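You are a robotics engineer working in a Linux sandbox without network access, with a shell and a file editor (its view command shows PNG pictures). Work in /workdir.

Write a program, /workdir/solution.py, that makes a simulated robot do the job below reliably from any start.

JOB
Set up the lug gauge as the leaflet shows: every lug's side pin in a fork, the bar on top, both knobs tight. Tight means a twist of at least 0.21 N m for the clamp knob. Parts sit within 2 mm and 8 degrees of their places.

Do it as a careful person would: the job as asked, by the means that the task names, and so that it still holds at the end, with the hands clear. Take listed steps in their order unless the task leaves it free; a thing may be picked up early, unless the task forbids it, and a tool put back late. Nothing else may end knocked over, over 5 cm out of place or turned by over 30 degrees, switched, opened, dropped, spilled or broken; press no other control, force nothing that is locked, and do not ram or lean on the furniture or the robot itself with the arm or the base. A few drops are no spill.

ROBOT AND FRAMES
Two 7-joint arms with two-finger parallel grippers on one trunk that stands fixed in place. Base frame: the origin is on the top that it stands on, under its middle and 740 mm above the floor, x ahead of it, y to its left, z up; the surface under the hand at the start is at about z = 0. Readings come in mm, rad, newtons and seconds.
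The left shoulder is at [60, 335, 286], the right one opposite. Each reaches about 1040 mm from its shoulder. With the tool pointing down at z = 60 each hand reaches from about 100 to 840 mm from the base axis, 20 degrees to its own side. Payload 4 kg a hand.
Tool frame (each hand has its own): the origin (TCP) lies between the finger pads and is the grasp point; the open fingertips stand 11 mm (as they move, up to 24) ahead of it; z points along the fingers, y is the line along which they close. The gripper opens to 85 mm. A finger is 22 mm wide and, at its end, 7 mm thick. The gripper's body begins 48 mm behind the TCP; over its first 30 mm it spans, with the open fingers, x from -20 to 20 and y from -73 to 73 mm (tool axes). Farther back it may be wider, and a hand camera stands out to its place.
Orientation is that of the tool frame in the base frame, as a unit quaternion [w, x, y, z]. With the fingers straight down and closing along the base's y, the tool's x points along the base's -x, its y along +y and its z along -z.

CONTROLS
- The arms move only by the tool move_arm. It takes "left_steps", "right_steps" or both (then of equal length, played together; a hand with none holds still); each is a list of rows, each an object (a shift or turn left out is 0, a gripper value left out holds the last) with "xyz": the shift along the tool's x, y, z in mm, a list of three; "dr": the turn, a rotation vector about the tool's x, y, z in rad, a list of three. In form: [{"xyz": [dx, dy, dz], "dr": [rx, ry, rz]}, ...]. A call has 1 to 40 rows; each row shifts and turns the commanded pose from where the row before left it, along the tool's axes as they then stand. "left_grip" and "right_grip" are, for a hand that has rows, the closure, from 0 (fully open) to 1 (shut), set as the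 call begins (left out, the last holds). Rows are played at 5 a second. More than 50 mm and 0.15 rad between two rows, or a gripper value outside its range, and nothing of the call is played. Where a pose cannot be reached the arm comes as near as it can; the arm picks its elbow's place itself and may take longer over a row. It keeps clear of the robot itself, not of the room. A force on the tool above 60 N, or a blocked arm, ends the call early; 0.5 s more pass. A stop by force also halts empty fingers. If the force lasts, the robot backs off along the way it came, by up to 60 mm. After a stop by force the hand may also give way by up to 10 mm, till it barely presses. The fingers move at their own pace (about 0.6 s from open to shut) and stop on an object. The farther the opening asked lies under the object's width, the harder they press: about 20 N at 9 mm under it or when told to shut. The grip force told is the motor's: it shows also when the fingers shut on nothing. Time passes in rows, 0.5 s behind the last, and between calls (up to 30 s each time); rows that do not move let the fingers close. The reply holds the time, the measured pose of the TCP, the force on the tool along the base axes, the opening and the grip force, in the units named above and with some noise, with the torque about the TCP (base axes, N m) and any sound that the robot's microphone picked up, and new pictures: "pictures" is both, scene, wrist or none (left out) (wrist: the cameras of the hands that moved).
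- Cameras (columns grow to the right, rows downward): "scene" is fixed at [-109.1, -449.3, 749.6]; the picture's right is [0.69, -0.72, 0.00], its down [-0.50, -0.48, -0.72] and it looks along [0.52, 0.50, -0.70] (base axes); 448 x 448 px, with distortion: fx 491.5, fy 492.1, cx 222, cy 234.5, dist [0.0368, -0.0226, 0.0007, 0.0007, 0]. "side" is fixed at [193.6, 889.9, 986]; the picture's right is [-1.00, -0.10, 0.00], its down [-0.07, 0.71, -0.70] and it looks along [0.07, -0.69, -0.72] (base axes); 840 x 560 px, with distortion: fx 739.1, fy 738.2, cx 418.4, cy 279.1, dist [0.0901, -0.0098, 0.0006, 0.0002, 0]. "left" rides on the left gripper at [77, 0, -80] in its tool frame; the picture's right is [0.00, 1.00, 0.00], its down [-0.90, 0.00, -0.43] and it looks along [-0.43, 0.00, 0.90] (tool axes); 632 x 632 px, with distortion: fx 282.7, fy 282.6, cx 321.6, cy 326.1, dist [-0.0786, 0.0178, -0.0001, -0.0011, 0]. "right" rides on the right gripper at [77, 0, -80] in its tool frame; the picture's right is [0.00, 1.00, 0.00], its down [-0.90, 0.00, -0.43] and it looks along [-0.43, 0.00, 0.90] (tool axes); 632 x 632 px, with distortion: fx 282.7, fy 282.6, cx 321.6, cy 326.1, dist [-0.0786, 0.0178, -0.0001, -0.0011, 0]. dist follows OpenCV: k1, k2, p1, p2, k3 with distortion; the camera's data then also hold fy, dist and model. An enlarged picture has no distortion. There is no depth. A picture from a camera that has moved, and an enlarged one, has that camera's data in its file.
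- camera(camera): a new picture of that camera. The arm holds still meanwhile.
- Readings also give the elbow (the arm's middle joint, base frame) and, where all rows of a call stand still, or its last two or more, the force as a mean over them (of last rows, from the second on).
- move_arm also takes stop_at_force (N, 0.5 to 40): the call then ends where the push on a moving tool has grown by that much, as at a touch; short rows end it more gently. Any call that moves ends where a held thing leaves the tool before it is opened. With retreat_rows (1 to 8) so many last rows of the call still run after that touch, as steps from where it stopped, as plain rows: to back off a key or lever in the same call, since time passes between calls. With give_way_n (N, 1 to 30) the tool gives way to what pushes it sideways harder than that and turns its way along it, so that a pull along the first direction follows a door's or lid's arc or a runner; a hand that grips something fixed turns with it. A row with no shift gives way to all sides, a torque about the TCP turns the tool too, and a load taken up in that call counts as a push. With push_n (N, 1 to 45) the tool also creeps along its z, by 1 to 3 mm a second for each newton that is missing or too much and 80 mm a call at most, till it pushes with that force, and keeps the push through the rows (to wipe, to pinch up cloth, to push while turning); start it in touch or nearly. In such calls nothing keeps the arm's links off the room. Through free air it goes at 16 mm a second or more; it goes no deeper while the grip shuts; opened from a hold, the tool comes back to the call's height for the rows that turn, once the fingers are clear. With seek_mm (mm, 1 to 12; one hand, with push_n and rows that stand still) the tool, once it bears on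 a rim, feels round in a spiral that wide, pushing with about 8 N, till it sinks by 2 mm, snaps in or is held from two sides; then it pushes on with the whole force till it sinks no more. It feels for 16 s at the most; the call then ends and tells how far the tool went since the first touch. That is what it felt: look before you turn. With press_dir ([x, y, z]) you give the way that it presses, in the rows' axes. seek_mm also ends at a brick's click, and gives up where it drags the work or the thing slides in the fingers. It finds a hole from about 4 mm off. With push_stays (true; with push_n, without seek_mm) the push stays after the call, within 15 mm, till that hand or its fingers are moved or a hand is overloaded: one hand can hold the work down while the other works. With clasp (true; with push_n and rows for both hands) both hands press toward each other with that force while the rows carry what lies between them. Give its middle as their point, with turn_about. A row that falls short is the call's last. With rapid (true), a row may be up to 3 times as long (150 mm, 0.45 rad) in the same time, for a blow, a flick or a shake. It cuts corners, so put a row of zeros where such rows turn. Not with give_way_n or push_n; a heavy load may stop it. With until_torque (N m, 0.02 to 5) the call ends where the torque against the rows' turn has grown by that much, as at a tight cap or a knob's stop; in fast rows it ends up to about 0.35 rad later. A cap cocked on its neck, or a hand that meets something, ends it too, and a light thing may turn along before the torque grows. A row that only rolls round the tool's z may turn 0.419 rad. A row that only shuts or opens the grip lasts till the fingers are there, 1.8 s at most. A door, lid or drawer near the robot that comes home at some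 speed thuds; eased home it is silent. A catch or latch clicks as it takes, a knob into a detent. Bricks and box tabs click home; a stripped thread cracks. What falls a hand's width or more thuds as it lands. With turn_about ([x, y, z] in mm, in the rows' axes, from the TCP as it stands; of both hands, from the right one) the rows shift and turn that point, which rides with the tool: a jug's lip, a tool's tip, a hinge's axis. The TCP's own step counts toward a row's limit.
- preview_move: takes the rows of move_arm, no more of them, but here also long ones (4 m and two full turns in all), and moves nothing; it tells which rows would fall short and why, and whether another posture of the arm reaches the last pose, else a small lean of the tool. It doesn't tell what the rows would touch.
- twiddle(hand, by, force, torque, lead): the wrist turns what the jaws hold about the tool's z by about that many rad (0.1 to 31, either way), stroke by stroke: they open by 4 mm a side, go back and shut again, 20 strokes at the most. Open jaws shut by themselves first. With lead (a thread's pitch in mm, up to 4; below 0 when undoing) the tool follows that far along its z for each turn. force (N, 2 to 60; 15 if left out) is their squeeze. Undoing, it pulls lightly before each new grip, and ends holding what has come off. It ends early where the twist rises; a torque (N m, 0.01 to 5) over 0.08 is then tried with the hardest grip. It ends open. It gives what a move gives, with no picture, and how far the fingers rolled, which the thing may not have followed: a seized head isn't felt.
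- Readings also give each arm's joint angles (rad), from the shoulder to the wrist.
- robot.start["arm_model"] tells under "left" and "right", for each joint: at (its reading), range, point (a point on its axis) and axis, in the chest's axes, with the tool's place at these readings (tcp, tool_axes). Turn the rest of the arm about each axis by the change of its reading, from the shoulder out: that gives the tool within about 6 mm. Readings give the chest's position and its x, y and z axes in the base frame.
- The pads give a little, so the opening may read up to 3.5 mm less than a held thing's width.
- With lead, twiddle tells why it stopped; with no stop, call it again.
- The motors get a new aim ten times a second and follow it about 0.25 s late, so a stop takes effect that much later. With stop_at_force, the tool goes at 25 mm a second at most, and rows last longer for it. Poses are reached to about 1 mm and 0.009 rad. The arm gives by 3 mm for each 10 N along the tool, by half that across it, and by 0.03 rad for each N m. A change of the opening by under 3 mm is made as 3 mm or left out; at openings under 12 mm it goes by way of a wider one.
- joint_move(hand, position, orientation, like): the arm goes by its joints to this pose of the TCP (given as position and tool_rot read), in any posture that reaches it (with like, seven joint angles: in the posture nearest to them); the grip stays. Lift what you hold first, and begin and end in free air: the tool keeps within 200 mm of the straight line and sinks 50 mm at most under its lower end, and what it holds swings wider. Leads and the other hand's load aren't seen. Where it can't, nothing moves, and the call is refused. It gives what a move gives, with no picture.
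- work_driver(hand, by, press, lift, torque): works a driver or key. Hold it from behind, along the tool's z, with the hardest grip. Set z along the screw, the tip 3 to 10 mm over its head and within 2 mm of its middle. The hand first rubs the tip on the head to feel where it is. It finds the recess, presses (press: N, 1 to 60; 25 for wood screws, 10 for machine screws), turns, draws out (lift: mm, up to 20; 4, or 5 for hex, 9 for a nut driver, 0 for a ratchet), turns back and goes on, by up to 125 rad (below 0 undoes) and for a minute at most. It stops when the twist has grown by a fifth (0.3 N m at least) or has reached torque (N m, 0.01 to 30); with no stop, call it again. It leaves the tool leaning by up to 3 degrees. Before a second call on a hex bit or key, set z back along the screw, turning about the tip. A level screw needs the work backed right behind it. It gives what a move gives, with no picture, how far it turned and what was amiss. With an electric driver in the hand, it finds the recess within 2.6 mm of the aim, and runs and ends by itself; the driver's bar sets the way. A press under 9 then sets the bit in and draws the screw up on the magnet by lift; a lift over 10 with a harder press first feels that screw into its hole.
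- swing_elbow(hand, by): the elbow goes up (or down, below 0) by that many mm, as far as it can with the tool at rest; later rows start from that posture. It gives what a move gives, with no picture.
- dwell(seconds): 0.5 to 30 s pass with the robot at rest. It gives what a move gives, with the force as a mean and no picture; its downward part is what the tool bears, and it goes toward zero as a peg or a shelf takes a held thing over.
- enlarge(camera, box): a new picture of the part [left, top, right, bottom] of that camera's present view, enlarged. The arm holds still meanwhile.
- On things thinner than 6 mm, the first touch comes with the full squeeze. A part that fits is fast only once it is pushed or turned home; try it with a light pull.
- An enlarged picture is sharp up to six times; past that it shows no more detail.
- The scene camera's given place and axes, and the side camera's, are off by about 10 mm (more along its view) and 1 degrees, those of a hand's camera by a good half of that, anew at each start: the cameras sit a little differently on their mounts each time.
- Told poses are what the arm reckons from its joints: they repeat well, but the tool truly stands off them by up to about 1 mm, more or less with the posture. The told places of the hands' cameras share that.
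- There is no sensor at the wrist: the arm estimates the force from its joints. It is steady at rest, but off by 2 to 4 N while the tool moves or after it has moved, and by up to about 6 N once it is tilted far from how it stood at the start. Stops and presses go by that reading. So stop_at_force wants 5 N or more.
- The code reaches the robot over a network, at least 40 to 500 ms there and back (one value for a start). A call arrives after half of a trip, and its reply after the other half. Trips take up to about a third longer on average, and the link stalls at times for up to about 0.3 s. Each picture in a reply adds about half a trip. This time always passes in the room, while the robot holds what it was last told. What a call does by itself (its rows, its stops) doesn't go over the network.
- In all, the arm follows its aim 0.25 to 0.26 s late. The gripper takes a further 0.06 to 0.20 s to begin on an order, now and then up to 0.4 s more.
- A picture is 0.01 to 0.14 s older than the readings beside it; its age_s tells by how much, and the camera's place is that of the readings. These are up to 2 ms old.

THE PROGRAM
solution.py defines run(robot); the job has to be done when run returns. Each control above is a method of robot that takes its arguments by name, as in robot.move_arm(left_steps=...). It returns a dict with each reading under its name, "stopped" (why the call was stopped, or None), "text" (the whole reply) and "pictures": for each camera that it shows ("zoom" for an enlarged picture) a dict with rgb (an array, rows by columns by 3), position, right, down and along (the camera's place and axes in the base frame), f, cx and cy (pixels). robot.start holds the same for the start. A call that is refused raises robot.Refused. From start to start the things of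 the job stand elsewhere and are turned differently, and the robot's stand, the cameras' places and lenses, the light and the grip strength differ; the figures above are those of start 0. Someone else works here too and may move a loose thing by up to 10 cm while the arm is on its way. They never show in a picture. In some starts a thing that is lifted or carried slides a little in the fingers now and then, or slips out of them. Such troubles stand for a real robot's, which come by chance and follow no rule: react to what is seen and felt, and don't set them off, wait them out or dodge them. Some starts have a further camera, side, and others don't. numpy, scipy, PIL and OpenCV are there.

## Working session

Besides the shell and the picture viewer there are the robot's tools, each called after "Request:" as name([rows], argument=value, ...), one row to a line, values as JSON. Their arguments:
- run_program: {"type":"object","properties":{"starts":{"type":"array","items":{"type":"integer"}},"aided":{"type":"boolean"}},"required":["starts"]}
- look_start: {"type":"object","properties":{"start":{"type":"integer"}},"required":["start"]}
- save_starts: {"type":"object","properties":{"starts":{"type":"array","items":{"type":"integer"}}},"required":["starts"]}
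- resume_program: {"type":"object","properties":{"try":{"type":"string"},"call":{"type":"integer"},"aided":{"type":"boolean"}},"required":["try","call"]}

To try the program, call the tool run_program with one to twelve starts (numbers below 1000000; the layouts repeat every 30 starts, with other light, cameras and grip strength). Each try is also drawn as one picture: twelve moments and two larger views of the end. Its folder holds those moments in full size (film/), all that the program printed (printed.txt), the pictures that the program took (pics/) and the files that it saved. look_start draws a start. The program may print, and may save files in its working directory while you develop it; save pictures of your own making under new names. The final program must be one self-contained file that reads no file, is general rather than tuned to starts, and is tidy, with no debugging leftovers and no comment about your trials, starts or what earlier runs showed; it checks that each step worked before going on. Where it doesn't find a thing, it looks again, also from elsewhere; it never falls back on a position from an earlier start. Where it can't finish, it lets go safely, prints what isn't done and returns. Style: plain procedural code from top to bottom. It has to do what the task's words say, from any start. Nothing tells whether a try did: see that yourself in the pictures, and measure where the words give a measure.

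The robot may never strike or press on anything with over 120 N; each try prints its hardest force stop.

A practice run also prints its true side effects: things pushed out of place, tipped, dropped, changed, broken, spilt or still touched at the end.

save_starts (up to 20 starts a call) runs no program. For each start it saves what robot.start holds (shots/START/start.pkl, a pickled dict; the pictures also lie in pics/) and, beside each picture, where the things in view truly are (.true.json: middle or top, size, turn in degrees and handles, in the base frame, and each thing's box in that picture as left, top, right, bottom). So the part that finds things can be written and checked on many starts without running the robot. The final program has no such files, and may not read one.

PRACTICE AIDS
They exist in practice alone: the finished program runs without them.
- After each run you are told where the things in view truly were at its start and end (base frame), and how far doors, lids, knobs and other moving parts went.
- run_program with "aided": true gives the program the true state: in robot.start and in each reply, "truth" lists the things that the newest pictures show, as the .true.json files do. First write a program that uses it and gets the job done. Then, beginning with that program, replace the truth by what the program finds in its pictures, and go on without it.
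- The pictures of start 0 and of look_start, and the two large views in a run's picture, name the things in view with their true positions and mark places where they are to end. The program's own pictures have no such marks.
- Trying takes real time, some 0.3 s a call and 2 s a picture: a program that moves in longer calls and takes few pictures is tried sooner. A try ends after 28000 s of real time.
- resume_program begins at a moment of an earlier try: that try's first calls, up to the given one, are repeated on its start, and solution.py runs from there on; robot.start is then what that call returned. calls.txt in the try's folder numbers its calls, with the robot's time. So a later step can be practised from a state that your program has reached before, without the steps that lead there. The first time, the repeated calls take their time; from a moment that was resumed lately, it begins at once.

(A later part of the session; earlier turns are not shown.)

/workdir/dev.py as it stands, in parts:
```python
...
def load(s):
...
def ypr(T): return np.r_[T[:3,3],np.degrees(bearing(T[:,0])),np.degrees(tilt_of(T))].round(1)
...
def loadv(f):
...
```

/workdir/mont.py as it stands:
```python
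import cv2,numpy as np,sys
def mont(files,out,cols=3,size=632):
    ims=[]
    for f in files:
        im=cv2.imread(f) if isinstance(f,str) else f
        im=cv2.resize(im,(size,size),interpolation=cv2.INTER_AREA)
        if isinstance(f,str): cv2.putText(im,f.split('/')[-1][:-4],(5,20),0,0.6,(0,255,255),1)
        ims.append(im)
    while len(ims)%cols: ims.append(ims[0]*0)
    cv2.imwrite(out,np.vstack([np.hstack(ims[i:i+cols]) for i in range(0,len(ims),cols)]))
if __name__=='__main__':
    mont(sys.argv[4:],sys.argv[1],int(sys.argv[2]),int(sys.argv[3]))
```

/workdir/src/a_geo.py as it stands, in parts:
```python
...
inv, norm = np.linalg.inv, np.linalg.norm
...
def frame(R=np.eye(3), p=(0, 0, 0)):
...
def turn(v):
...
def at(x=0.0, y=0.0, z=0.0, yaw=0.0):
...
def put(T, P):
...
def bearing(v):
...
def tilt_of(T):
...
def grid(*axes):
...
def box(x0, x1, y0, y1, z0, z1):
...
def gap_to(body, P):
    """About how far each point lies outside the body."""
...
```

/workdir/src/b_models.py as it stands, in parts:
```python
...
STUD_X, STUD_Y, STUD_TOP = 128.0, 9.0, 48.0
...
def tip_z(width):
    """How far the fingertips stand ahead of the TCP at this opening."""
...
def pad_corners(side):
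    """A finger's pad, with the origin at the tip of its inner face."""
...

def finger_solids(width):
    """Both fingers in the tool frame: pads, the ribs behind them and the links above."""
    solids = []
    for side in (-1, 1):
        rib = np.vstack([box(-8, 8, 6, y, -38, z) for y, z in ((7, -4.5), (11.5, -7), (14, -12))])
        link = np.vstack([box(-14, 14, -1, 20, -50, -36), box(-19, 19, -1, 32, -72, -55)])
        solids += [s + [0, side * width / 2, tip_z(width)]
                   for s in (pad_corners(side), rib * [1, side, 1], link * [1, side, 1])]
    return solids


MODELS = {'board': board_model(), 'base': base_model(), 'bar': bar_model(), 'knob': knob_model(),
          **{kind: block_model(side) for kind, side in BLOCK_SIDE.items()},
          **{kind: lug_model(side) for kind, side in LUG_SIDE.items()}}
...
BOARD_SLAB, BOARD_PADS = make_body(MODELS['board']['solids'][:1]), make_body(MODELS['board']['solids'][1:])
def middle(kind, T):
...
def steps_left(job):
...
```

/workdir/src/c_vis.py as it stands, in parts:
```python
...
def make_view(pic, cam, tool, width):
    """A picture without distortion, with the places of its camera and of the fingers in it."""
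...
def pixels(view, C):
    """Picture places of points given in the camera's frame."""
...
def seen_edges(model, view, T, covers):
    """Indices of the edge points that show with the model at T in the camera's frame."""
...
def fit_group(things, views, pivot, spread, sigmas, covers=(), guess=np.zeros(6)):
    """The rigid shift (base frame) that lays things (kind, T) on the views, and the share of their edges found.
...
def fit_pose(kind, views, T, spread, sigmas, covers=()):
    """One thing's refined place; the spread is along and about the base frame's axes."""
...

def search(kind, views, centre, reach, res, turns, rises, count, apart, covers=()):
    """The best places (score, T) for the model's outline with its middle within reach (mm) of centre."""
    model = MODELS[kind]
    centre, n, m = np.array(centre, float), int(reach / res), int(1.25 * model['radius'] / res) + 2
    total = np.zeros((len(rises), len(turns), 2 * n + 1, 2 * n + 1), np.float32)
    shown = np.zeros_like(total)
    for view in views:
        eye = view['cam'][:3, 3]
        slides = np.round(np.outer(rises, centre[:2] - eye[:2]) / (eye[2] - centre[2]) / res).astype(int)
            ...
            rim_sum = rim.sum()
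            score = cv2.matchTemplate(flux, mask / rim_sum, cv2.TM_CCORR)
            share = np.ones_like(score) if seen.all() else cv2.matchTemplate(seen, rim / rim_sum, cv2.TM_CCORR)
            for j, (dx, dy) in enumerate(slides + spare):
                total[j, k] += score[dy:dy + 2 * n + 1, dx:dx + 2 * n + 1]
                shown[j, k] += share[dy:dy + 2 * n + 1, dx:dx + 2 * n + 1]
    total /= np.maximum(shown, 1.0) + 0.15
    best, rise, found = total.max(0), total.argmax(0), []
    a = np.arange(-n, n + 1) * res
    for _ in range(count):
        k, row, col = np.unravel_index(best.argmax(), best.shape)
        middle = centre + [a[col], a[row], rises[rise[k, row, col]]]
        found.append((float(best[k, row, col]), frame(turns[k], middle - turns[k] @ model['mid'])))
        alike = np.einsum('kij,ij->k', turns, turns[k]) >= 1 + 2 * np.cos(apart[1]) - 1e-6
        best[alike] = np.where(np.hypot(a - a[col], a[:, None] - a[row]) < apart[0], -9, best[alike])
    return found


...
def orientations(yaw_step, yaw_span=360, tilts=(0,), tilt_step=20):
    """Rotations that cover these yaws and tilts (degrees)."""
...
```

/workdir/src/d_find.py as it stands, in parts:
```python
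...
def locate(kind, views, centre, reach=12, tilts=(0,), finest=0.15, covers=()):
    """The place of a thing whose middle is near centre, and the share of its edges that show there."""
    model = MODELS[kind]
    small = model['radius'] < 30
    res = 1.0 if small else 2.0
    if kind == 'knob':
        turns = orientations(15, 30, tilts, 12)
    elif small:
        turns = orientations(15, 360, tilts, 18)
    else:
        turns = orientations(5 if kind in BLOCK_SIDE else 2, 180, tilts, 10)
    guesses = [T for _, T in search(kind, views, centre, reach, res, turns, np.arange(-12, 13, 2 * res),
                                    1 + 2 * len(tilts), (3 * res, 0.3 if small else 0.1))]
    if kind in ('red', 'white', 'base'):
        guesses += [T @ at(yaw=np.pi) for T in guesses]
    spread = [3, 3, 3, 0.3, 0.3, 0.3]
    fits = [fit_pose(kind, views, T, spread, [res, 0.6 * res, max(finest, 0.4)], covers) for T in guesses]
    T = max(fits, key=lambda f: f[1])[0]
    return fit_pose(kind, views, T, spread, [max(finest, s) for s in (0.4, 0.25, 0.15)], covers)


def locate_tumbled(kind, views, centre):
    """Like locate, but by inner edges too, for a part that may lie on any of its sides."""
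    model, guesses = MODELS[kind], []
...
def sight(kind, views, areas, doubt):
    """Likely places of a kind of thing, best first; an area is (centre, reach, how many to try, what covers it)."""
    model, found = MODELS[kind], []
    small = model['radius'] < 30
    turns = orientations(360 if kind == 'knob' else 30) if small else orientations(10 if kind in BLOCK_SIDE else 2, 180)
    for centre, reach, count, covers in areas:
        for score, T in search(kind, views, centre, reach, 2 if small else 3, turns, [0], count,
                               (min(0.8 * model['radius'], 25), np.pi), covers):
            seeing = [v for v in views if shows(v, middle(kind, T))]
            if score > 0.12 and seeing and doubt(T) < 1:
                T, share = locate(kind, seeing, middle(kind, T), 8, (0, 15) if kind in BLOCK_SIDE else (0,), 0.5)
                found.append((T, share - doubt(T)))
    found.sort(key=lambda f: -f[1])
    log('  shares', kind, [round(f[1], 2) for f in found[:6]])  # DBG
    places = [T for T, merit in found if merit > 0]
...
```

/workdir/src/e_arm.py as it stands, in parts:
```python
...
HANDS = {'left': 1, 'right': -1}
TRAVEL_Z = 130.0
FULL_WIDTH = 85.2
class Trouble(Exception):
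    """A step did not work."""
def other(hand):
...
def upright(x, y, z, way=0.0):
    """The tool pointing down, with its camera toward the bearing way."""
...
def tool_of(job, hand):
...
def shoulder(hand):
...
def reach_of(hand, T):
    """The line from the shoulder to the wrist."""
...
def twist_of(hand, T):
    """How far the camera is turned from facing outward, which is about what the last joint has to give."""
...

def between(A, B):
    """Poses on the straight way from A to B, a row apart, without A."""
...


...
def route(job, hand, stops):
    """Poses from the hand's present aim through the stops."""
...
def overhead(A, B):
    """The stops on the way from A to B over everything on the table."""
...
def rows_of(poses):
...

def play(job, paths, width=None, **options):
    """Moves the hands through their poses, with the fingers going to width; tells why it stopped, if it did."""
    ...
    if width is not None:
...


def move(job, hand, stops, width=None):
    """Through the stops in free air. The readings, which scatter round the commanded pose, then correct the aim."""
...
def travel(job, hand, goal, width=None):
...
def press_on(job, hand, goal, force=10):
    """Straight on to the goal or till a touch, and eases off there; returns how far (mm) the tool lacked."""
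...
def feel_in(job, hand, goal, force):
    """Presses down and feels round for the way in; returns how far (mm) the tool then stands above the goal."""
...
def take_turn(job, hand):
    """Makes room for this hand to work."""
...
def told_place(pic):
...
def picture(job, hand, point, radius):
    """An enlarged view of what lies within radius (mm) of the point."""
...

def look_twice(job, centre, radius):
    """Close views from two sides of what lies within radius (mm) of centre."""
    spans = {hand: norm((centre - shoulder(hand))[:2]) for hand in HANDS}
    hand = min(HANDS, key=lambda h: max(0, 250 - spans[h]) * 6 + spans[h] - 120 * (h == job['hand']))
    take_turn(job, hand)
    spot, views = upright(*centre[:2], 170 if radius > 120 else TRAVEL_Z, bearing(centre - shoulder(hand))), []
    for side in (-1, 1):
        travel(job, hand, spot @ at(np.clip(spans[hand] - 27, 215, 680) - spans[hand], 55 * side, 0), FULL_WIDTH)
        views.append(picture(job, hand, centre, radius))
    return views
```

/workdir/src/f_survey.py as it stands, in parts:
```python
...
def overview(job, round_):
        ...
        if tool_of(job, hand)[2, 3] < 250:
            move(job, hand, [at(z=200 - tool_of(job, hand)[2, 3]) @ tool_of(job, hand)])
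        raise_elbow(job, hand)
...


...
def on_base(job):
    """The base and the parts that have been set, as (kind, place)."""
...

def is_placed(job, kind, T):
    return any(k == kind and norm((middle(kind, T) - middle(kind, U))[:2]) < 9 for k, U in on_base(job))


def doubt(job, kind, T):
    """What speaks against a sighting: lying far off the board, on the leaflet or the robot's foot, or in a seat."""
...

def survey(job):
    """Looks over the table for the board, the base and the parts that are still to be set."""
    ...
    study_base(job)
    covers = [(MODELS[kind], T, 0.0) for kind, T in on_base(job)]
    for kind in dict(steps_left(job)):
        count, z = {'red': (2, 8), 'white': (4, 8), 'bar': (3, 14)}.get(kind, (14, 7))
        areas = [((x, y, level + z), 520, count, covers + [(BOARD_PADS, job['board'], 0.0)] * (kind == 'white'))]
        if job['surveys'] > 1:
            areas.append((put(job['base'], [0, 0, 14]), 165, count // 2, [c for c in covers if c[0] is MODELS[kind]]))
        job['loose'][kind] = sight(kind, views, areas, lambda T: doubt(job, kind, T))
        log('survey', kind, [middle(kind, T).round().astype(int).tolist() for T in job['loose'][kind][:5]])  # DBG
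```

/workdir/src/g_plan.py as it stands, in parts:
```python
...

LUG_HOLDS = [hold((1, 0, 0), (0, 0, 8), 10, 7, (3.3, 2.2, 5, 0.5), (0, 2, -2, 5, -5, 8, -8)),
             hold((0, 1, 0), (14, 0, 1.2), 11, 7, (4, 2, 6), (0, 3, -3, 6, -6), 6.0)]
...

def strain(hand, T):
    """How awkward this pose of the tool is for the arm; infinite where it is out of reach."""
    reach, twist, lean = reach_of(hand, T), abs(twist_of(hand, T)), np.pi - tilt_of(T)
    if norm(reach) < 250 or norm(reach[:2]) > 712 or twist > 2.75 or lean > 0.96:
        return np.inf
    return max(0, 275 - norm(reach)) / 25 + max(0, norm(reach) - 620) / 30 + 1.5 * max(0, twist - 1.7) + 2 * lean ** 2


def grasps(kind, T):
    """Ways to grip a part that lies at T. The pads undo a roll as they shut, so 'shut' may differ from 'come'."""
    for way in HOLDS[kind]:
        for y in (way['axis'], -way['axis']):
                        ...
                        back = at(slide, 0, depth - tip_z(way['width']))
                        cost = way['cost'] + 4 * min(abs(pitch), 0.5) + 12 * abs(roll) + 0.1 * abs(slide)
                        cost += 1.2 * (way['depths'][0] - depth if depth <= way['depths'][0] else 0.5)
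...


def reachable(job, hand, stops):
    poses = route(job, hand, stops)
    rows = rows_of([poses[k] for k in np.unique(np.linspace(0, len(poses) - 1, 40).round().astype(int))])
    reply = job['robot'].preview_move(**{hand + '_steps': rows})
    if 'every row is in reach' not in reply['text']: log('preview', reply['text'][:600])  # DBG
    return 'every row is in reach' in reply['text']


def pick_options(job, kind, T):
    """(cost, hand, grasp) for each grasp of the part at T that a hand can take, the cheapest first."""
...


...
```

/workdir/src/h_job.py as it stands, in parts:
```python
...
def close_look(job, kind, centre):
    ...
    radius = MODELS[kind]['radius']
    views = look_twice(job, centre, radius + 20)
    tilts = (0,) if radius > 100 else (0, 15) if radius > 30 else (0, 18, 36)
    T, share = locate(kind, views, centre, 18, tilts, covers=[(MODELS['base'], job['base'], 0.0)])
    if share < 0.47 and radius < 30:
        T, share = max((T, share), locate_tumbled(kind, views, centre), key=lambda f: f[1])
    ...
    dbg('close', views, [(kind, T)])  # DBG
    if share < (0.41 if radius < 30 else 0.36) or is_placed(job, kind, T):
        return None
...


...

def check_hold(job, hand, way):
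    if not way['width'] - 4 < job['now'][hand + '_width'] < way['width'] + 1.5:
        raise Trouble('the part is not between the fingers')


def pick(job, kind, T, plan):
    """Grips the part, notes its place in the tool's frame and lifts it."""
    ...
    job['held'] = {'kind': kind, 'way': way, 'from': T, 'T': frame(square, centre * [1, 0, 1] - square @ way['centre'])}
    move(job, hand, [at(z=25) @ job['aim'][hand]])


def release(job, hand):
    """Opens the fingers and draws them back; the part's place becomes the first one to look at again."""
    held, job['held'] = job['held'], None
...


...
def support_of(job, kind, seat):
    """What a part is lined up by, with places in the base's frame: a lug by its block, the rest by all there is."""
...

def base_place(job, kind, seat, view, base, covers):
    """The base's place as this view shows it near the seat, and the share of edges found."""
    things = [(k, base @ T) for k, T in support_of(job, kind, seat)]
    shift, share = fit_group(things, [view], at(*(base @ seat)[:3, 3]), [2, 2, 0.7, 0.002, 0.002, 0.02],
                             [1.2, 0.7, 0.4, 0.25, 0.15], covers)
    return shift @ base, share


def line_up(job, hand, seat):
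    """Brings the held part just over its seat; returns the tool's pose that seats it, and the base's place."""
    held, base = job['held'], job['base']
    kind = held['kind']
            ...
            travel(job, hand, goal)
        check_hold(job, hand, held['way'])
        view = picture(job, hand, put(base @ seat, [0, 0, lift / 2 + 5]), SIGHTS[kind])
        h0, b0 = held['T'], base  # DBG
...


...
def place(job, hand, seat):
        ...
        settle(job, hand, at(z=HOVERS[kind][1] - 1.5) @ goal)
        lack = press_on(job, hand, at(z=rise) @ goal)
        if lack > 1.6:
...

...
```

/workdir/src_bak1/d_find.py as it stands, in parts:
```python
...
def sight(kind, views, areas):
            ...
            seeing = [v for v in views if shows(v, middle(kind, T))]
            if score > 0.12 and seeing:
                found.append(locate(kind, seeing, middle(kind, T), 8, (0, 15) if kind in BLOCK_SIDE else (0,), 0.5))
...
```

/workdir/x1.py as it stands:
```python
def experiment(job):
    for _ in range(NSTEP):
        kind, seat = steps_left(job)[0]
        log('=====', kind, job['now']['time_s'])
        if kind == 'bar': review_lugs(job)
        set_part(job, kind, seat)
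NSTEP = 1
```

View /tmp/m1.png

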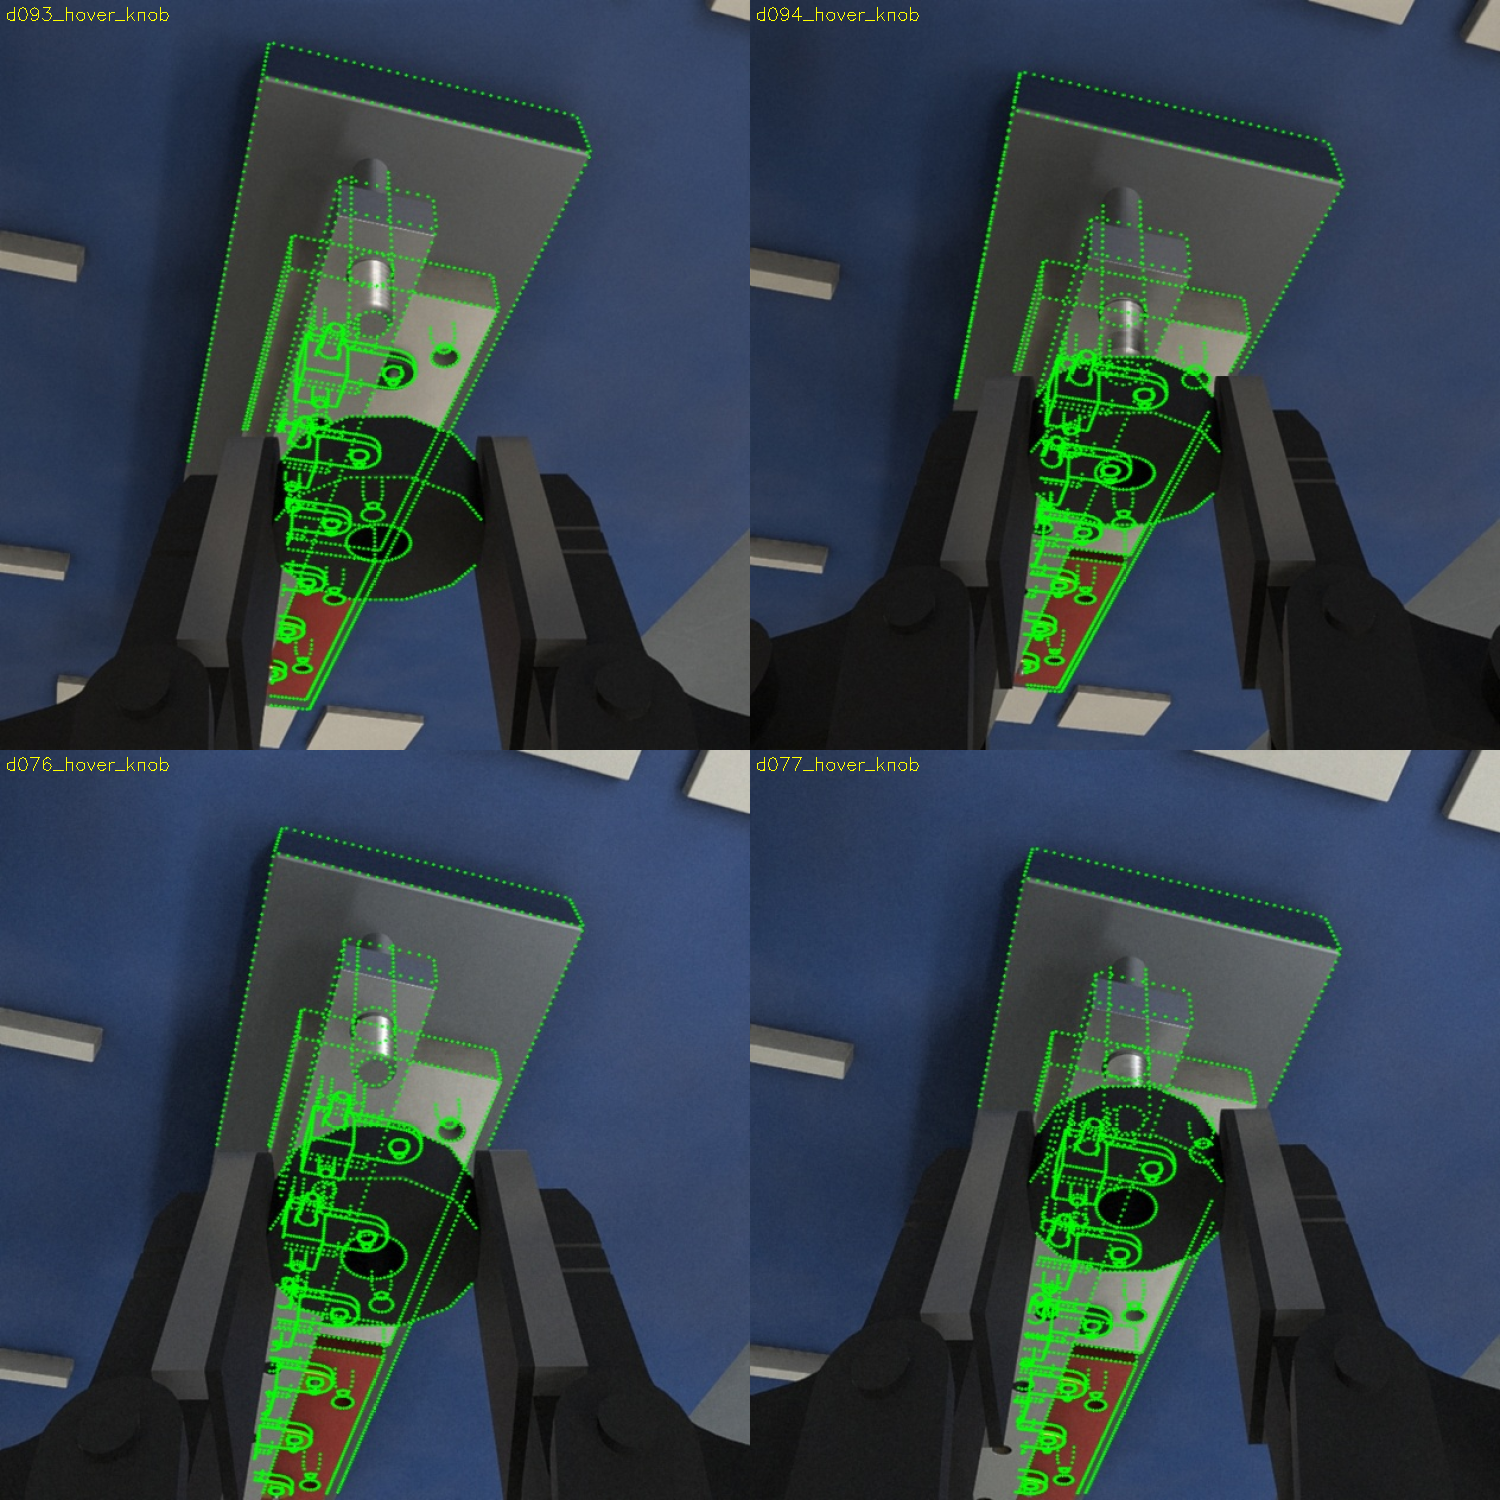

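```bash
cd /workdir
cat > t15.py <<'EOF'
exec(open('/workdir/dev.py').read())
def log(*a): pass
MODE=sys.argv[1]
def one(s):
    d=load(s); t={x['name']:x for x in d['truth']}
    def lev(n,z): c=t[n]['centre']; return at(c[0],c[1],z,np.radians(t[n]['yaw']))
    job={'board':lev('gauge kit board',10),'base':lev('gauge base',26),'placed':[]}
    true={}
    for k,T,q,_ in pickle.load(open(f'data/pose{s}.pkl','rb')): true.setdefault(k,[]).append(middle(k,T))
    x,y,level=job['board'][:3,3]; out=[]
    covers=[(MODELS[k],T,0.0) for k,T in on_base(job)]
    for kind in ('black','knob'):
        areas=[((x,y,level+7),520,14,covers if MODE=='c' else [])]
        L=sight(kind,d['survey'],areas,lambda T:doubt(job,kind,T))
        ranks=sorted(next((i for i,T in enumerate(L) if norm((middle(kind,T)-p)[:2])<15),99) for p in true[kind])
        if ranks!=list(range(len(ranks))): out.append(f'{s} {kind} {ranks} of {len(L)}')
    return out
with Pool(2) as P:
    for o in P.imap(one,range(30)):
        if o: print(*o,sep='\n',flush=True)
EOF
time python t15.py c; echo; time python t15.py n
```

```text
6 knob [0, 2] of 11
22 black [0, 1, 99] of 10
25 knob [0, 2] of 13

6 knob [0, 2] of 13
25 knob [0, 2] of 12
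real	0m42.426s
user	1m20.012s
sys	0m2.936s

real	0m38.458s
user	1m12.654s
sys	0m2.001s
```

```bash
cd /workdir && ls runs/019_start6/pics | head -30; cat runs/019_start6/pics/$(ls runs/019_start6/pics | grep json | sed -n 8p); head -22 runs/019_start6/calls.txt; ls runs/019_start6
```

```text
000_left.json
000_left.png
000_right.json
000_right.png
000_scene.json
000_scene.png
000_side.json
000_side.png
002_zoom.json
002_zoom.png
003_zoom.json
003_zoom.png
009_zoom.json
009_zoom.png
010_zoom.json
010_zoom.png
012_zoom.json
012_zoom.png
013_zoom.json
013_zoom.png
016_zoom.json
016_zoom.png
017_zoom.json
017_zoom.png
022_zoom.json
022_zoom.png
024_zoom.json
024_zoom.png
{"position": [386.4, 79.3, 401.4], "right": [0.0027, -1.0, -0.002], "down": [-0.9027, -0.0033, 0.4303], "along": [-0.4303, 0.0006, -0.9027], "f": 387.7, "cx": 323.4, "cy": 492.8, "age_s": 0.093}1 2.1 s move_arm
2 2.2 s enlarge
3 3.4 s enlarge
4 5.3 s swing_elbow
5 6.9 s swing_elbow
6 12.7 s move_arm
7 12.9 s enlarge
8 13.1 s enlarge
9 15.4 s move_arm
10 15.5 s enlarge
11 15.7 s enlarge
12 18.0 s move_arm
13 18.1 s enlarge
14 18.3 s enlarge
15 25.4 s move_arm
16 26.4 s swing_elbow
17 28.6 s move_arm
18 28.7 s enlarge
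19 30.4 s move_arm
20 30.6 s enlarge
21 59.4 s move_arm
22 60.8 s swing_elbow
calls.txt
d001_base_base.jpg
d001_base_base.pkl
d002_base_base.jpg
d002_base_base.pkl
film
film.png
log.txt
mark20.pkl
pics
printed.txt
solution.py
```

```bash
cd /workdir && cat >> dev.py <<'EOF'
import json
def first_survey(run):
    m=sorted(glob.glob(f'/workdir/runs/{run}/mark*.pkl'),key=lambda f:int(f.split('mark')[-1][:-4]))[0]
    job=pickle.load(open(m,'rb'))[0]; views=[]
    for k,f in enumerate(sorted(glob.glob(f'/workdir/runs/{run}/pics/*_zoom.png'))[2:8]):
        p=json.load(open(f[:-3]+'json')); p['rgb']=cv2.imread(f)[...,::-1].copy(); h=('left','right')[k%2]; told=told_place(p)
        views.append(make_view(p,told@job['skew'][h],told@inv(job['mount'][h]),85.2))
    return job,views
EOF
cat > t16.py <<'EOF'
exec(open('/workdir/dev.py').read())
def log(*a): print(*a)
job,views=first_survey('019_start6')
x,y,level=job['board'][:3,3]
for cov in ([(MODELS[k],T,0.0) for k,T in on_base(job)],[]):
    print([(round(s,2),middle('black',T).round().tolist()[:2]) for s,T in search('black',views,(x,y,level+7),520,2,orientations(30),[0],20,(13,np.pi),cov)])
cv2.imwrite('/tmp/m1.png',np.vstack([np.hstack([cv2.resize(v['rgb'][...,::-1],(500,500)) for v in views[k::2]]) for k in (0,1)]))
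EOF
python t16.py
```

```text
[(0.6, [368.0, 32.0]), (0.59, [368.0, 46.0]), (0.58, [368.0, 18.0]), (0.58, [368.0, 60.0]), (0.58, [368.0, -64.0]), (0.58, [368.0, -78.0]), (0.57, [368.0, 74.0]), (0.57, [368.0, 114.0]), (0.57, [368.0, 146.0]), (0.57, [368.0, 100.0]), (0.57, [368.0, 128.0]), (0.57, [368.0, -92.0]), (0.56, [368.0, -50.0]), (0.56, [368.0, 160.0]), (0.55, [418.0, -160.0]), (0.54, [368.0, 4.0]), (0.53, [368.0, -36.0]), (0.53, [368.0, -10.0]), (0.48, [250.0, -144.0]), (0.44, [262.0, -82.0])]
[(0.55, [418.0, -160.0]), (0.48, [250.0, -144.0]), (0.44, [262.0, -82.0]), (0.43, [4.0, 4.0]), (0.42, [2.0, 18.0]), (0.42, [262.0, -448.0]), (0.4, [268.0, -436.0]), (0.4, [298.0, -450.0]), (0.37, [216.0, 214.0]), (0.37, [162.0, 242.0]), (0.37, [360.0, -312.0]), (0.36, [262.0, -150.0]), (0.36, [210.0, 188.0]), (0.35, [178.0, 244.0]), (0.35, [522.0, -112.0]), (0.35, [284.0, -452.0]), (0.34, [252.0, 48.0]), (0.34, [382.0, 144.0]), (0.33, [204.0, 226.0]), (0.33, [408.0, -150.0])]
```

View /tmp/m1.png

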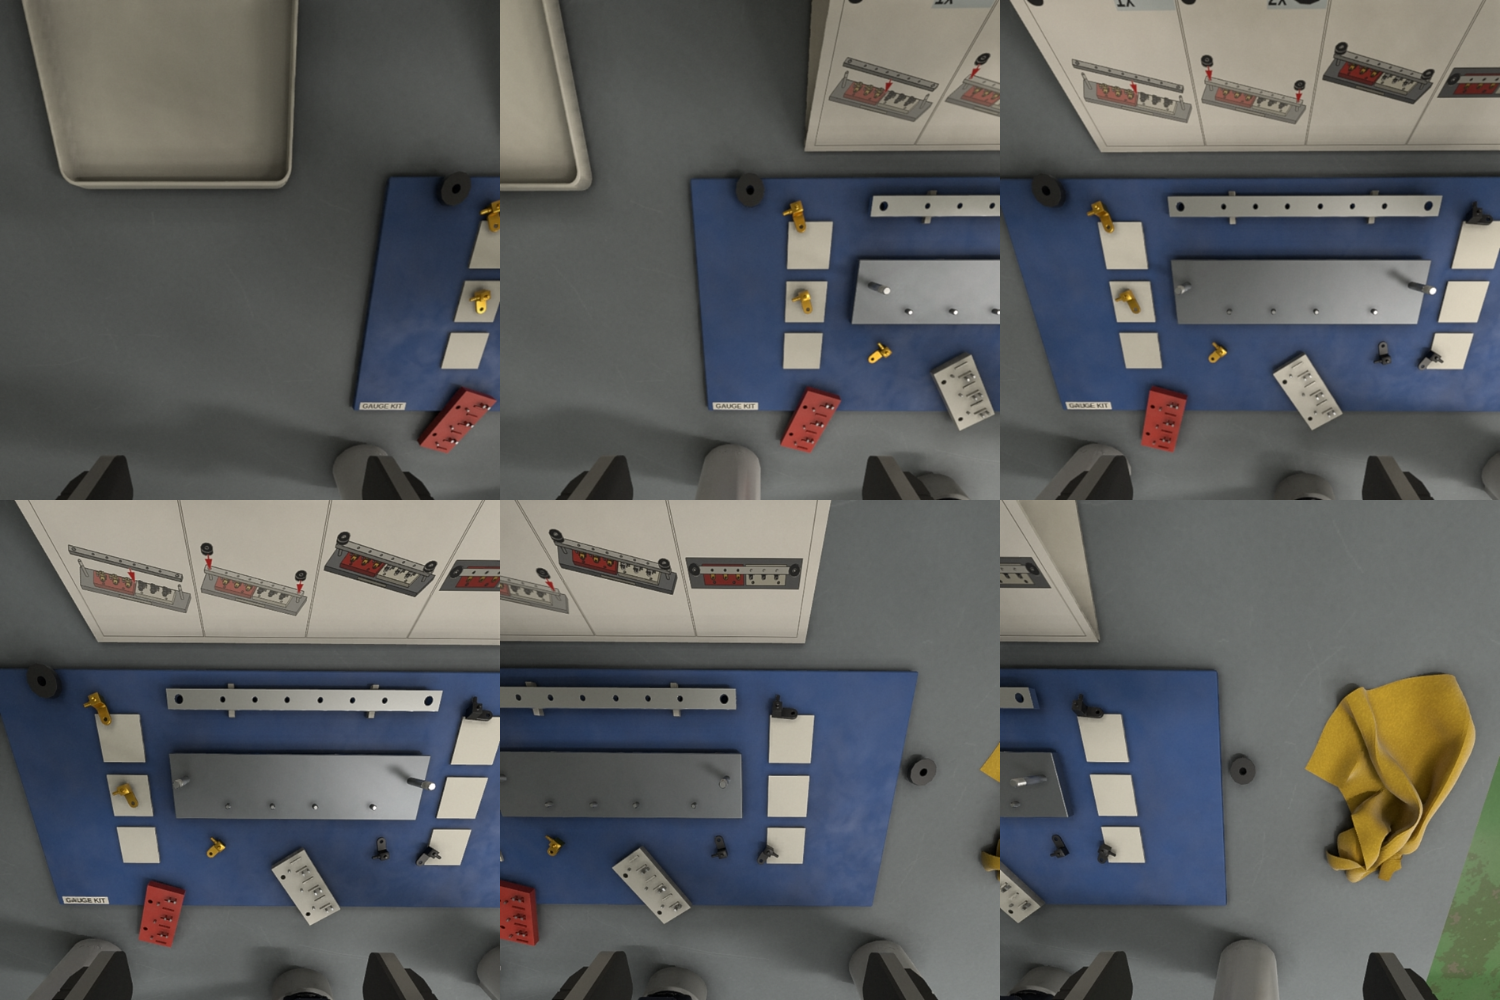

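```bash
cd /workdir && cat > ed.py <<'EOF'
def sub(f, old, new):
    f='/workdir/src/'+f; s=open(f).read(); assert s.count(old)==1, (f, s.count(old), old[:60]); open(f,'w').write(s.replace(old,new))
def cut(f, a, b, new):
    f='/workdir/src/'+f; s=open(f).read(); i=s.index(a); j=s.index(b,i) if b else len(s); open(f,'w').write(s[:i]+new+s[j:])
EOF
python - <<'EOF'
from ed import *
# square pads
sub('b_models.py','''                   for s in (pad_corners(side), rib * [1, side, 1], link * [1, side, 1])]''','''                   for s in (box(-11, 11, 0, 6.6, -37.5, 0), rib, link)]''')
sub('b_models.py','''        solids += [s + [0, side * width / 2, tip_z(width)]
                   for s in''','''        solids += [s * [1, side, 1] + [0, side * width / 2, tip_z(width)] for s in''')
cut('b_models.py','def finger_solids','MODELS = ','''def finger_solids(width):
    """Both fingers in the tool frame: pads, the ribs behind them and the links above."""
    pad = box(-11, 11, 0, 6.6, -37.5, 0)
    rib = np.vstack([box(-8, 8, 6, y, -38, z) for y, z in ((7, -4.5), (11.5, -7), (14, -12))])
    link = np.vstack([box(-14, 14, -1, 20, -50, -36), box(-19, 19, -1, 32, -72, -55)])
    return [(s + [0, width / 2, tip_z(width)]) * [1, side, 1] for side in (-1, 1) for s in (pad, rib, link)]


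''')
sub('g_plan.py','(0, 2, -2, 5, -5, 8, -8))','(0, 2.5, -2.5, 5, -5, 8, -8))')
sub('g_plan.py','12 * abs(roll)','22 * abs(roll)')
# doubt
sub('c_vis.py','def search(kind, views, centre, reach, res, turns, rises, count, apart, covers=()):','def search(kind, views, centre, reach, res, turns, rises, count, apart, covers=(), doubt=None):')
sub('c_vis.py','''    a = np.arange(-n, n + 1) * res
    for _ in range(count):''','''    a = np.arange(-n, n + 1) * res
    if doubt:
        best -= doubt(centre + grid(a, a, [0])[:, [1, 0, 2]]).reshape(len(a), -1)
    for _ in range(count):''')
sub('d_find.py','''np.pi), covers):''','''np.pi), covers, doubt):''')
sub('d_find.py',' and seeing and doubt(T) < 1:',' and seeing:')
sub('d_find.py','share - doubt(T)))','share - doubt(middle(kind, T)[None])[0]))')
cut('f_survey.py','def is_placed','def survey','''def in_seats(job, kind, P):
    """Which of the points lie where a part of this kind has been set."""
    return np.any([norm((P - middle(k, T))[:, :2], axis=1) < 9 * (k == kind) for k, T in on_base(job)], axis=0)


def doubt(job, kind, P):
    """What speaks against a loose part at each point: far off the board, on the leaflet, in the robot or the base."""
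    Q = put(inv(job['board']), P) * [1, 1, 0]
    barred = (norm(P[:, :2], axis=1) < 100) | ((np.abs(Q[:, 0]) < 300) & (Q[:, 1] > 165)) | in_seats(job, kind, P)
    barred |= (np.abs(put(inv(job['base']), P) - [0, 0, -16]) < [144, 35, 16]).all(1)
    return barred + 0.002 * np.maximum(0, gap_to(BOARD_SLAB, Q) - 60)


''')
cut('f_survey.py',"    covers = [(MODELS[kind], T, 0.0) for kind, T in on_base(job)]","        log('survey'",'''    for kind in dict(steps_left(job)):
        count, z = {'red': (2, 8), 'white': (4, 8), 'bar': (3, 14)}.get(kind, (14, 7))
        covers = [(BOARD_PADS, job['board'], 0.0), (MODELS['base'], job['base'], 0.0)] if kind == 'white' else []
        areas = [((x, y, level + z), 520, count, covers)]
        if job['surveys'] > 1:
            areas.append((put(job['base'], [0, 0, 14]), 165, count // 2, ()))
        job['loose'][kind] = sight(kind, views, areas, lambda P: doubt(job, kind, P))
''')
sub('h_job.py','or is_placed(job, kind, T):','or in_seats(job, kind, middle(kind, T)[None])[0]:')
sub('f_survey.py',"            move(job, hand, [at(z=200 - tool_of(job, hand)[2, 3]) @ tool_of(job, hand)])","            play(job, {hand: route(job, hand, [at(z=200 - tool_of(job, hand)[2, 3]) @ tool_of(job, hand)])})")
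# bar along its length
sub('d_find.py','''    T = max(fits, key=lambda f: f[1])[0]
    return fit_pose(kind, views, T, spread, [max(finest''','''    T = max(fits, key=lambda f: f[1])[0]
    if kind == 'bar':
        # Its outline says little about where it lies lengthwise, and its holes repeat.
        fits = [fit_pose(kind, views, T @ at(x), spread, [1.2, 0.6], covers) for x in range(-72, 73, 4)]
        T = max(fits, key=lambda f: f[1])[0]
    return fit_pose(kind, views, T, spread, [max(finest''')
# strain & reachable move to the arm section; look_twice by preview
cut('g_plan.py','def strain','def grasps','')
cut('g_plan.py','def reachable','def pick_options','')
sub('e_arm.py','def between(A, B):','''def strain(hand, T):
    """How awkward this pose of the tool is for the arm; infinite where it is out of reach."""
    reach, twist, lean = reach_of(hand, T), abs(twist_of(hand, T)), np.pi - tilt_of(T)
    room = norm((put(T, [[77, 0, -80], [20, 0, -200]]) - shoulder(other(hand)))[:, :2], axis=1).min()
    if norm(reach) < 250 or norm(reach[:2]) > 712 or twist > 2.75 or lean > 0.96 or room < 100:
        return np.inf
    stretch = max(0, 275 - norm(reach)) / 25 + max(0, norm(reach) - 620) / 30 + max(0, 160 - room) / 15
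    return stretch + 1.5 * max(0, twist - 1.7) + 2 * lean ** 2


def between(A, B):''')
sub('e_arm.py','def play(job, paths','''def reachable(job, hand, stops):
    poses = route(job, hand, stops)
    rows = rows_of([poses[k] for k in np.unique(np.linspace(0, len(poses) - 1, 40).round().astype(int))])
    reply = job['robot'].preview_move(**{hand + '_steps': rows})
    if 'every row is in reach' not in reply['text']: log('preview', reply['text'][:600])  # DBG
    return 'every row is in reach' in reply['text']


def play(job, paths''')
cut('e_arm.py','def look_twice',None,'''def look_twice(job, centre, radius):
    """Close views from two sides of what lies within radius (mm) of centre; none if no hand gets there."""
    options = []
    for hand in HANDS:
        spot = upright(*centre[:2], 170 if radius > 120 else TRAVEL_Z, bearing(centre - shoulder(hand)))
        for x, y in grid(range(-90, 91, 30), (0, 40, -40)):
            stops = [spot @ at(x - 27, y + 55 * side) for side in (-1, 1)]
            cost = max(strain(hand, T) for T in stops) + np.hypot(x, y) / 25 + 0.7 * (hand != job['hand'])
            options += [(cost, hand, stops)] * int(cost < np.inf)
    for _, hand, stops in sorted(options, key=lambda option: option[0])[:10]:
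        take_turn(job, hand)
        if reachable(job, hand, overhead(job['aim'][hand], stops[0]) + stops[1:]):
            views = []
            for T in stops:
                travel(job, hand, T, FULL_WIDTH)
                views.append(picture(job, hand, centre, radius))
            return views
    return []
''')
sub('h_job.py','''    views = look_twice(job, centre, radius + 20)
''','''    views = look_twice(job, centre, radius + 20)
    if not views:
        return None
''')
# askew
cut('h_job.py','def check_hold','def pick(','''def excess_width(job, hand, way):
    """How much wider the fingers stand than on the part's two faces."""
    excess = job['now'][hand + '_width'] - way['width']
    if abs(excess) > 4:
        raise Trouble('the part is not between the fingers')
    return excess


''')
cut('h_job.py',"    check_hold(job, hand, way)\n    axis","    move(job, hand, [at(z=25)",'''    if excess_width(job, hand, way) < 0.7:
        axis, centre = held[:3, :3] @ way['axis'], put(held, way['centre'])
        square = turn(np.cross(axis, [0, np.sign(axis[1]), 0])) @ held[:3, :3]
        held = frame(square, centre * [1, 0, 1] - square @ way['centre'])
    job['held'] = {'kind': kind, 'way': way, 'from': T, 'T': held}
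''')
sub('h_job.py','''        check_hold(job, hand, held['way'])
''','''        if excess_width(job, hand, held['way']) > 0.7:
            raise Trouble('the part sits askew in the fingers')
''')
# base_place with several guesses
cut('h_job.py','def base_place','def line_up','''def base_place(job, kind, seat, view, base, covers):
    """The base's place as this view shows it near the seat, and the share of edges found."""
    def refit(T, rise, sigmas):
        things = [(k, T @ U) for k, U in support_of(job, kind, seat)]
        shift, share = fit_group(things, [view], at(*(T @ seat)[:3, 3]), [2, 2, rise, 0.002, 0.002, 0.02], sigmas, covers)
        return shift @ T, share
    fits = [refit(at(x, y) @ base, 0.01, [1.2, 0.7, 0.4]) for x, y in [(0, 0), *grid((-1.8, 1.8), (-1.8, 1.8))]]
    return refit(max(fits, key=lambda f: f[1])[0], 0.7, [0.4, 0.25, 0.15])


''')
cut('h_job.py',"        lack = press_on(job, hand, at(z=rise) @ goal)","    release(job, hand)\n    if not (knob",'''        goal = at(z=rise) @ goal
        lack = press_on(job, hand, goal)
        if lack > 1.8:
            log('lack0', round(lack, 2))  # DBG
            lack = press_on(job, hand, goal)
        if lack > 1.8:
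            log('lack1', round(lack, 2))  # DBG
            lack = feel_in(job, hand, goal, 10)
        log('lack', round(lack, 2))  # DBG
        if lack < 1.8:
            break
    if lack > 3:
        raise Trouble(f'the {kind} part does not go into its seat')
''')
EOF
sed -i "s/doubt(job,kind,T))/doubt(job,kind,T))/; s/covers if MODE=='c' else \[\]/[]/" t15.py
cat > t17.py <<'EOF'
# support fit on stored hover pictures: old result vs. new multi-guess result from a shifted start
exec(open('/workdir/dev.py').read())
def log(*a): pass
def one(f):
    v,th=loadv(f); kind,K=th[0]
    if kind!='knob': return
    base=th[1][1]; job={'placed':[(k,inv(base)@T) for k,T in th[2:]]}
    seat=at(np.sign((inv(base)@K)[0,3])*STUD_X,STUD_Y,33.2); t0=time.time()
    b0=at(1.5,-1.5,26.2-base[2,3])@base
    b,q=base_place(job,kind,seat,v,b0,[(MODELS[kind],K,1.0)])
    return f[5:],(b@seat-base@seat)[:3,3].round(2),round(b[2,3],2),round(q,2),round(time.time()-t0,1)
with Pool(2) as P:
    for o in P.imap(one,sorted(glob.glob('runs/019_start2[19]/d0*hover_knob.pkl')+glob.glob('runs/019_start1/d0*hover_knob.pkl'))): print(*o)
EOF
python t17.py; python t15.py n
```

```text
019_start1/d070_hover_knob.pkl [-0.01 -0.02  0.01] 25.27 0.56 0.4
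019_start1/d071_hover_knob.pkl [0.08 0.   0.24] 24.82 0.54 0.3
019_start1/d076_hover_knob.pkl [ 0.06 -0.16  0.85] 25.33 0.58 0.5
019_start1/d077_hover_knob.pkl [ 0.08 -0.18  0.57] 25.12 0.55 0.5
019_start1/d078_hover_knob.pkl [ 0.06 -0.14  0.78] 25.36 0.58 0.4
019_start1/d079_hover_knob.pkl [ 0.07 -0.16  0.53] 25.23 0.56 0.5
019_start1/d080_hover_knob.pkl [ 0.05 -0.13  0.8 ] 25.38 0.58 0.4
019_start1/d081_hover_knob.pkl [ 0.06 -0.14  0.58] 25.13 0.55 0.5
019_start1/d087_hover_knob.pkl [ 0.06  1.07 -0.8 ] 25.83 0.38 0.5
019_start1/d088_hover_knob.pkl [-0.06  0.42 -0.31] 25.96 0.29 0.3
019_start1/d089_hover_knob.pkl [ 0.18  0.21 -1.1 ] 24.31 0.38 0.5
019_start1/d090_hover_knob.pkl [-0.05 -0.28  0.72] 24.49 0.33 0.3
019_start21/d087_hover_knob.pkl [-0.61  0.14 -1.61] 25.49 0.46 0.3
019_start21/d088_hover_knob.pkl [-0.33 -0.02 -0.68] 26.3 0.42 0.3
019_start21/d093_hover_knob.pkl [0.05 0.04 0.46] 26.11 0.48 0.5
019_start21/d094_hover_knob.pkl [0.04 0.1  0.48] 26.01 0.52 0.5
019_start21/d095_hover_knob.pkl [ 0.02 -0.07  0.41] 26.09 0.48 0.5
019_start21/d096_hover_knob.pkl [-0.03 -0.01  0.24] 26.25 0.51 0.5
019_start21/d097_hover_knob.pkl [0.03 0.58 0.38] 25.81 0.47 0.5
019_start21/d098_hover_knob.pkl [0.02 0.19 0.47] 25.88 0.5 0.4
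019_start29/d087_hover_knob.pkl [-0.09 -0.03 -0.25] 26.49 0.43 0.3
019_start29/d088_hover_knob.pkl [-0.09 -0.02 -0.18] 25.9 0.42 0.3
019_start29/d093_hover_knob.pkl [-0.04  0.03 -0.05] 29.22 0.48 0.4
019_start29/d094_hover_knob.pkl [-0.11 -0.02 -0.29] 28.61 0.42 0.3
019_start29/d095_hover_knob.pkl [-0.01  0.03  0.04] 29.1 0.49 0.4
019_start29/d096_hover_knob.pkl [-0.22 -0.02 -0.56] 28.25 0.4 0.3
019_start29/d097_hover_knob.pkl [0.01 0.07 0.05] 29.37 0.47 0.4
019_start29/d098_hover_knob.pkl [-0.19 -0.02 -0.5 ] 28.56 0.43 0.3
6 knob [0, 2] of 11
25 knob [0, 2] of 12
```

```bash
cd /workdir && cat > t18.py <<'EOF'
exec(open('/workdir/dev.py').read())
v,th=loadv('runs/019_start29/d093_hover_knob.pkl'); kind,K=th[0]; base=th[1][1]; placed=[(k,inv(base)@T) for k,T in th[2:]]
seat=at(np.sign((inv(base)@K)[0,3])*STUD_X,STUD_Y,33.2); cov=[(MODELS[kind],K,1.0)]
print(ypr(base),ypr(K),v['cam'][:3,3])
ims=[]
for z in (24,25,26,27,28,29,30):
    best=[]
    for x,y in grid((-4,-2,0,2),(-2,0,2)):
        T=at(x,y,z-base[2,3])@base
        things=[('base',T)]+[(k,T@U) for k,U in placed]
        sh,q=fit_group(things,[v],at(*(T@seat)[:3,3]),[2,2,0.001,0.002,0.002,0.02],[1.2,0.7,0.4,0.25,0.15],cov)
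        best.append((q,sh@T))
    q,T=max(best,key=lambda b:b[0]); print(z,round(q,2),(T@seat-base@seat)[:3,3],ypr(T))
    if z in (26,29):
        im=v['rgb'][...,::-1].copy(); im=cv2.resize(im,None,fx=2,fy=2,interpolation=cv2.INTER_CUBIC)
        things=[('base',T)]+[(k,T@U) for k,U in placed]
        for k,U in things:
            C=inv(v['cam'])@U; m=MODELS[k]; i=seen_edges(m,v,C,v['covers']+cov+[(MODELS[a],b,0.0) for a,b in things if b is not U])
            for u in (pixels(v,put(C,m['P'][i]))+.5)*2-.5: cv2.circle(im,tuple((u*16).round().astype(int)),16,(0,255,0),-1,cv2.LINE_AA,4)
        ims.append(im[:800,400:])
cv2.imwrite('/tmp/m1.png',np.hstack(ims))
EOF
python t18.py; head -8 runs/019_start29/log.txt | cut -c1-200
```

```text
[315.3  24.4  29.1  86.8   0.1] [310.4 152.6  99.6  86.3   0.7] [386.94 164.93 217.56]
24 0.4 [-2.47 -0.93 -5.06] [312.4  23.4  24.   86.7   0.1]
25 0.44 [-0.66 -0.82 -4.06] [314.4  23.5  25.4  86.7   0.2]
26 0.4 [-1.42 -0.73 -3.06] [313.7  23.6  26.2  86.8   0.1]
27 0.49 [-0.97 -0.01 -2.06] [314.   24.4  26.9  86.7   0.1]
28 0.49 [-0.56 -0.06 -1.06] [314.5  24.4  27.8  86.7   0.2]
29 0.53 [-0.06  0.02 -0.06] [315.2  24.4  29.   86.8   0.2]
30 0.5 [0.33 0.01 0.94] [315.5  24.4  29.9  86.8   0.2]
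fingers left [ 1.96  3.31 -7.65] [-0.02 -0.5   0.23] 0.6201956466724557
fingers right [ 0.88 -3.46 -2.69] [-0.46 -0.06  0.01] 0.5219676849912668
board [315.7  38.3   9.6 -90.9   0. ] [0.32, 0.17, 0.4, 0.23]
base [315.8  22.8  25.3  86.7   0. ] [0.42, 0.31, 0.35, 0.29]
board cal [ 0.25  0.21 -0.06  0.   -0.    0.    0.59  0.39 -0.17  0.   -0.    0.   -0.5   0.87  0.    0.57 -0.39 -0.    0.35] 0.505017640802354
base [314.6  22.   26.6  86.6   0. ] [0.68, 0.68, 0.68, 0.68, 0.68, 0.68]
base [314.6  22.   26.7  86.6   0. ] [0.61, 0.48]
  shares red [0.46, 0.31]
```

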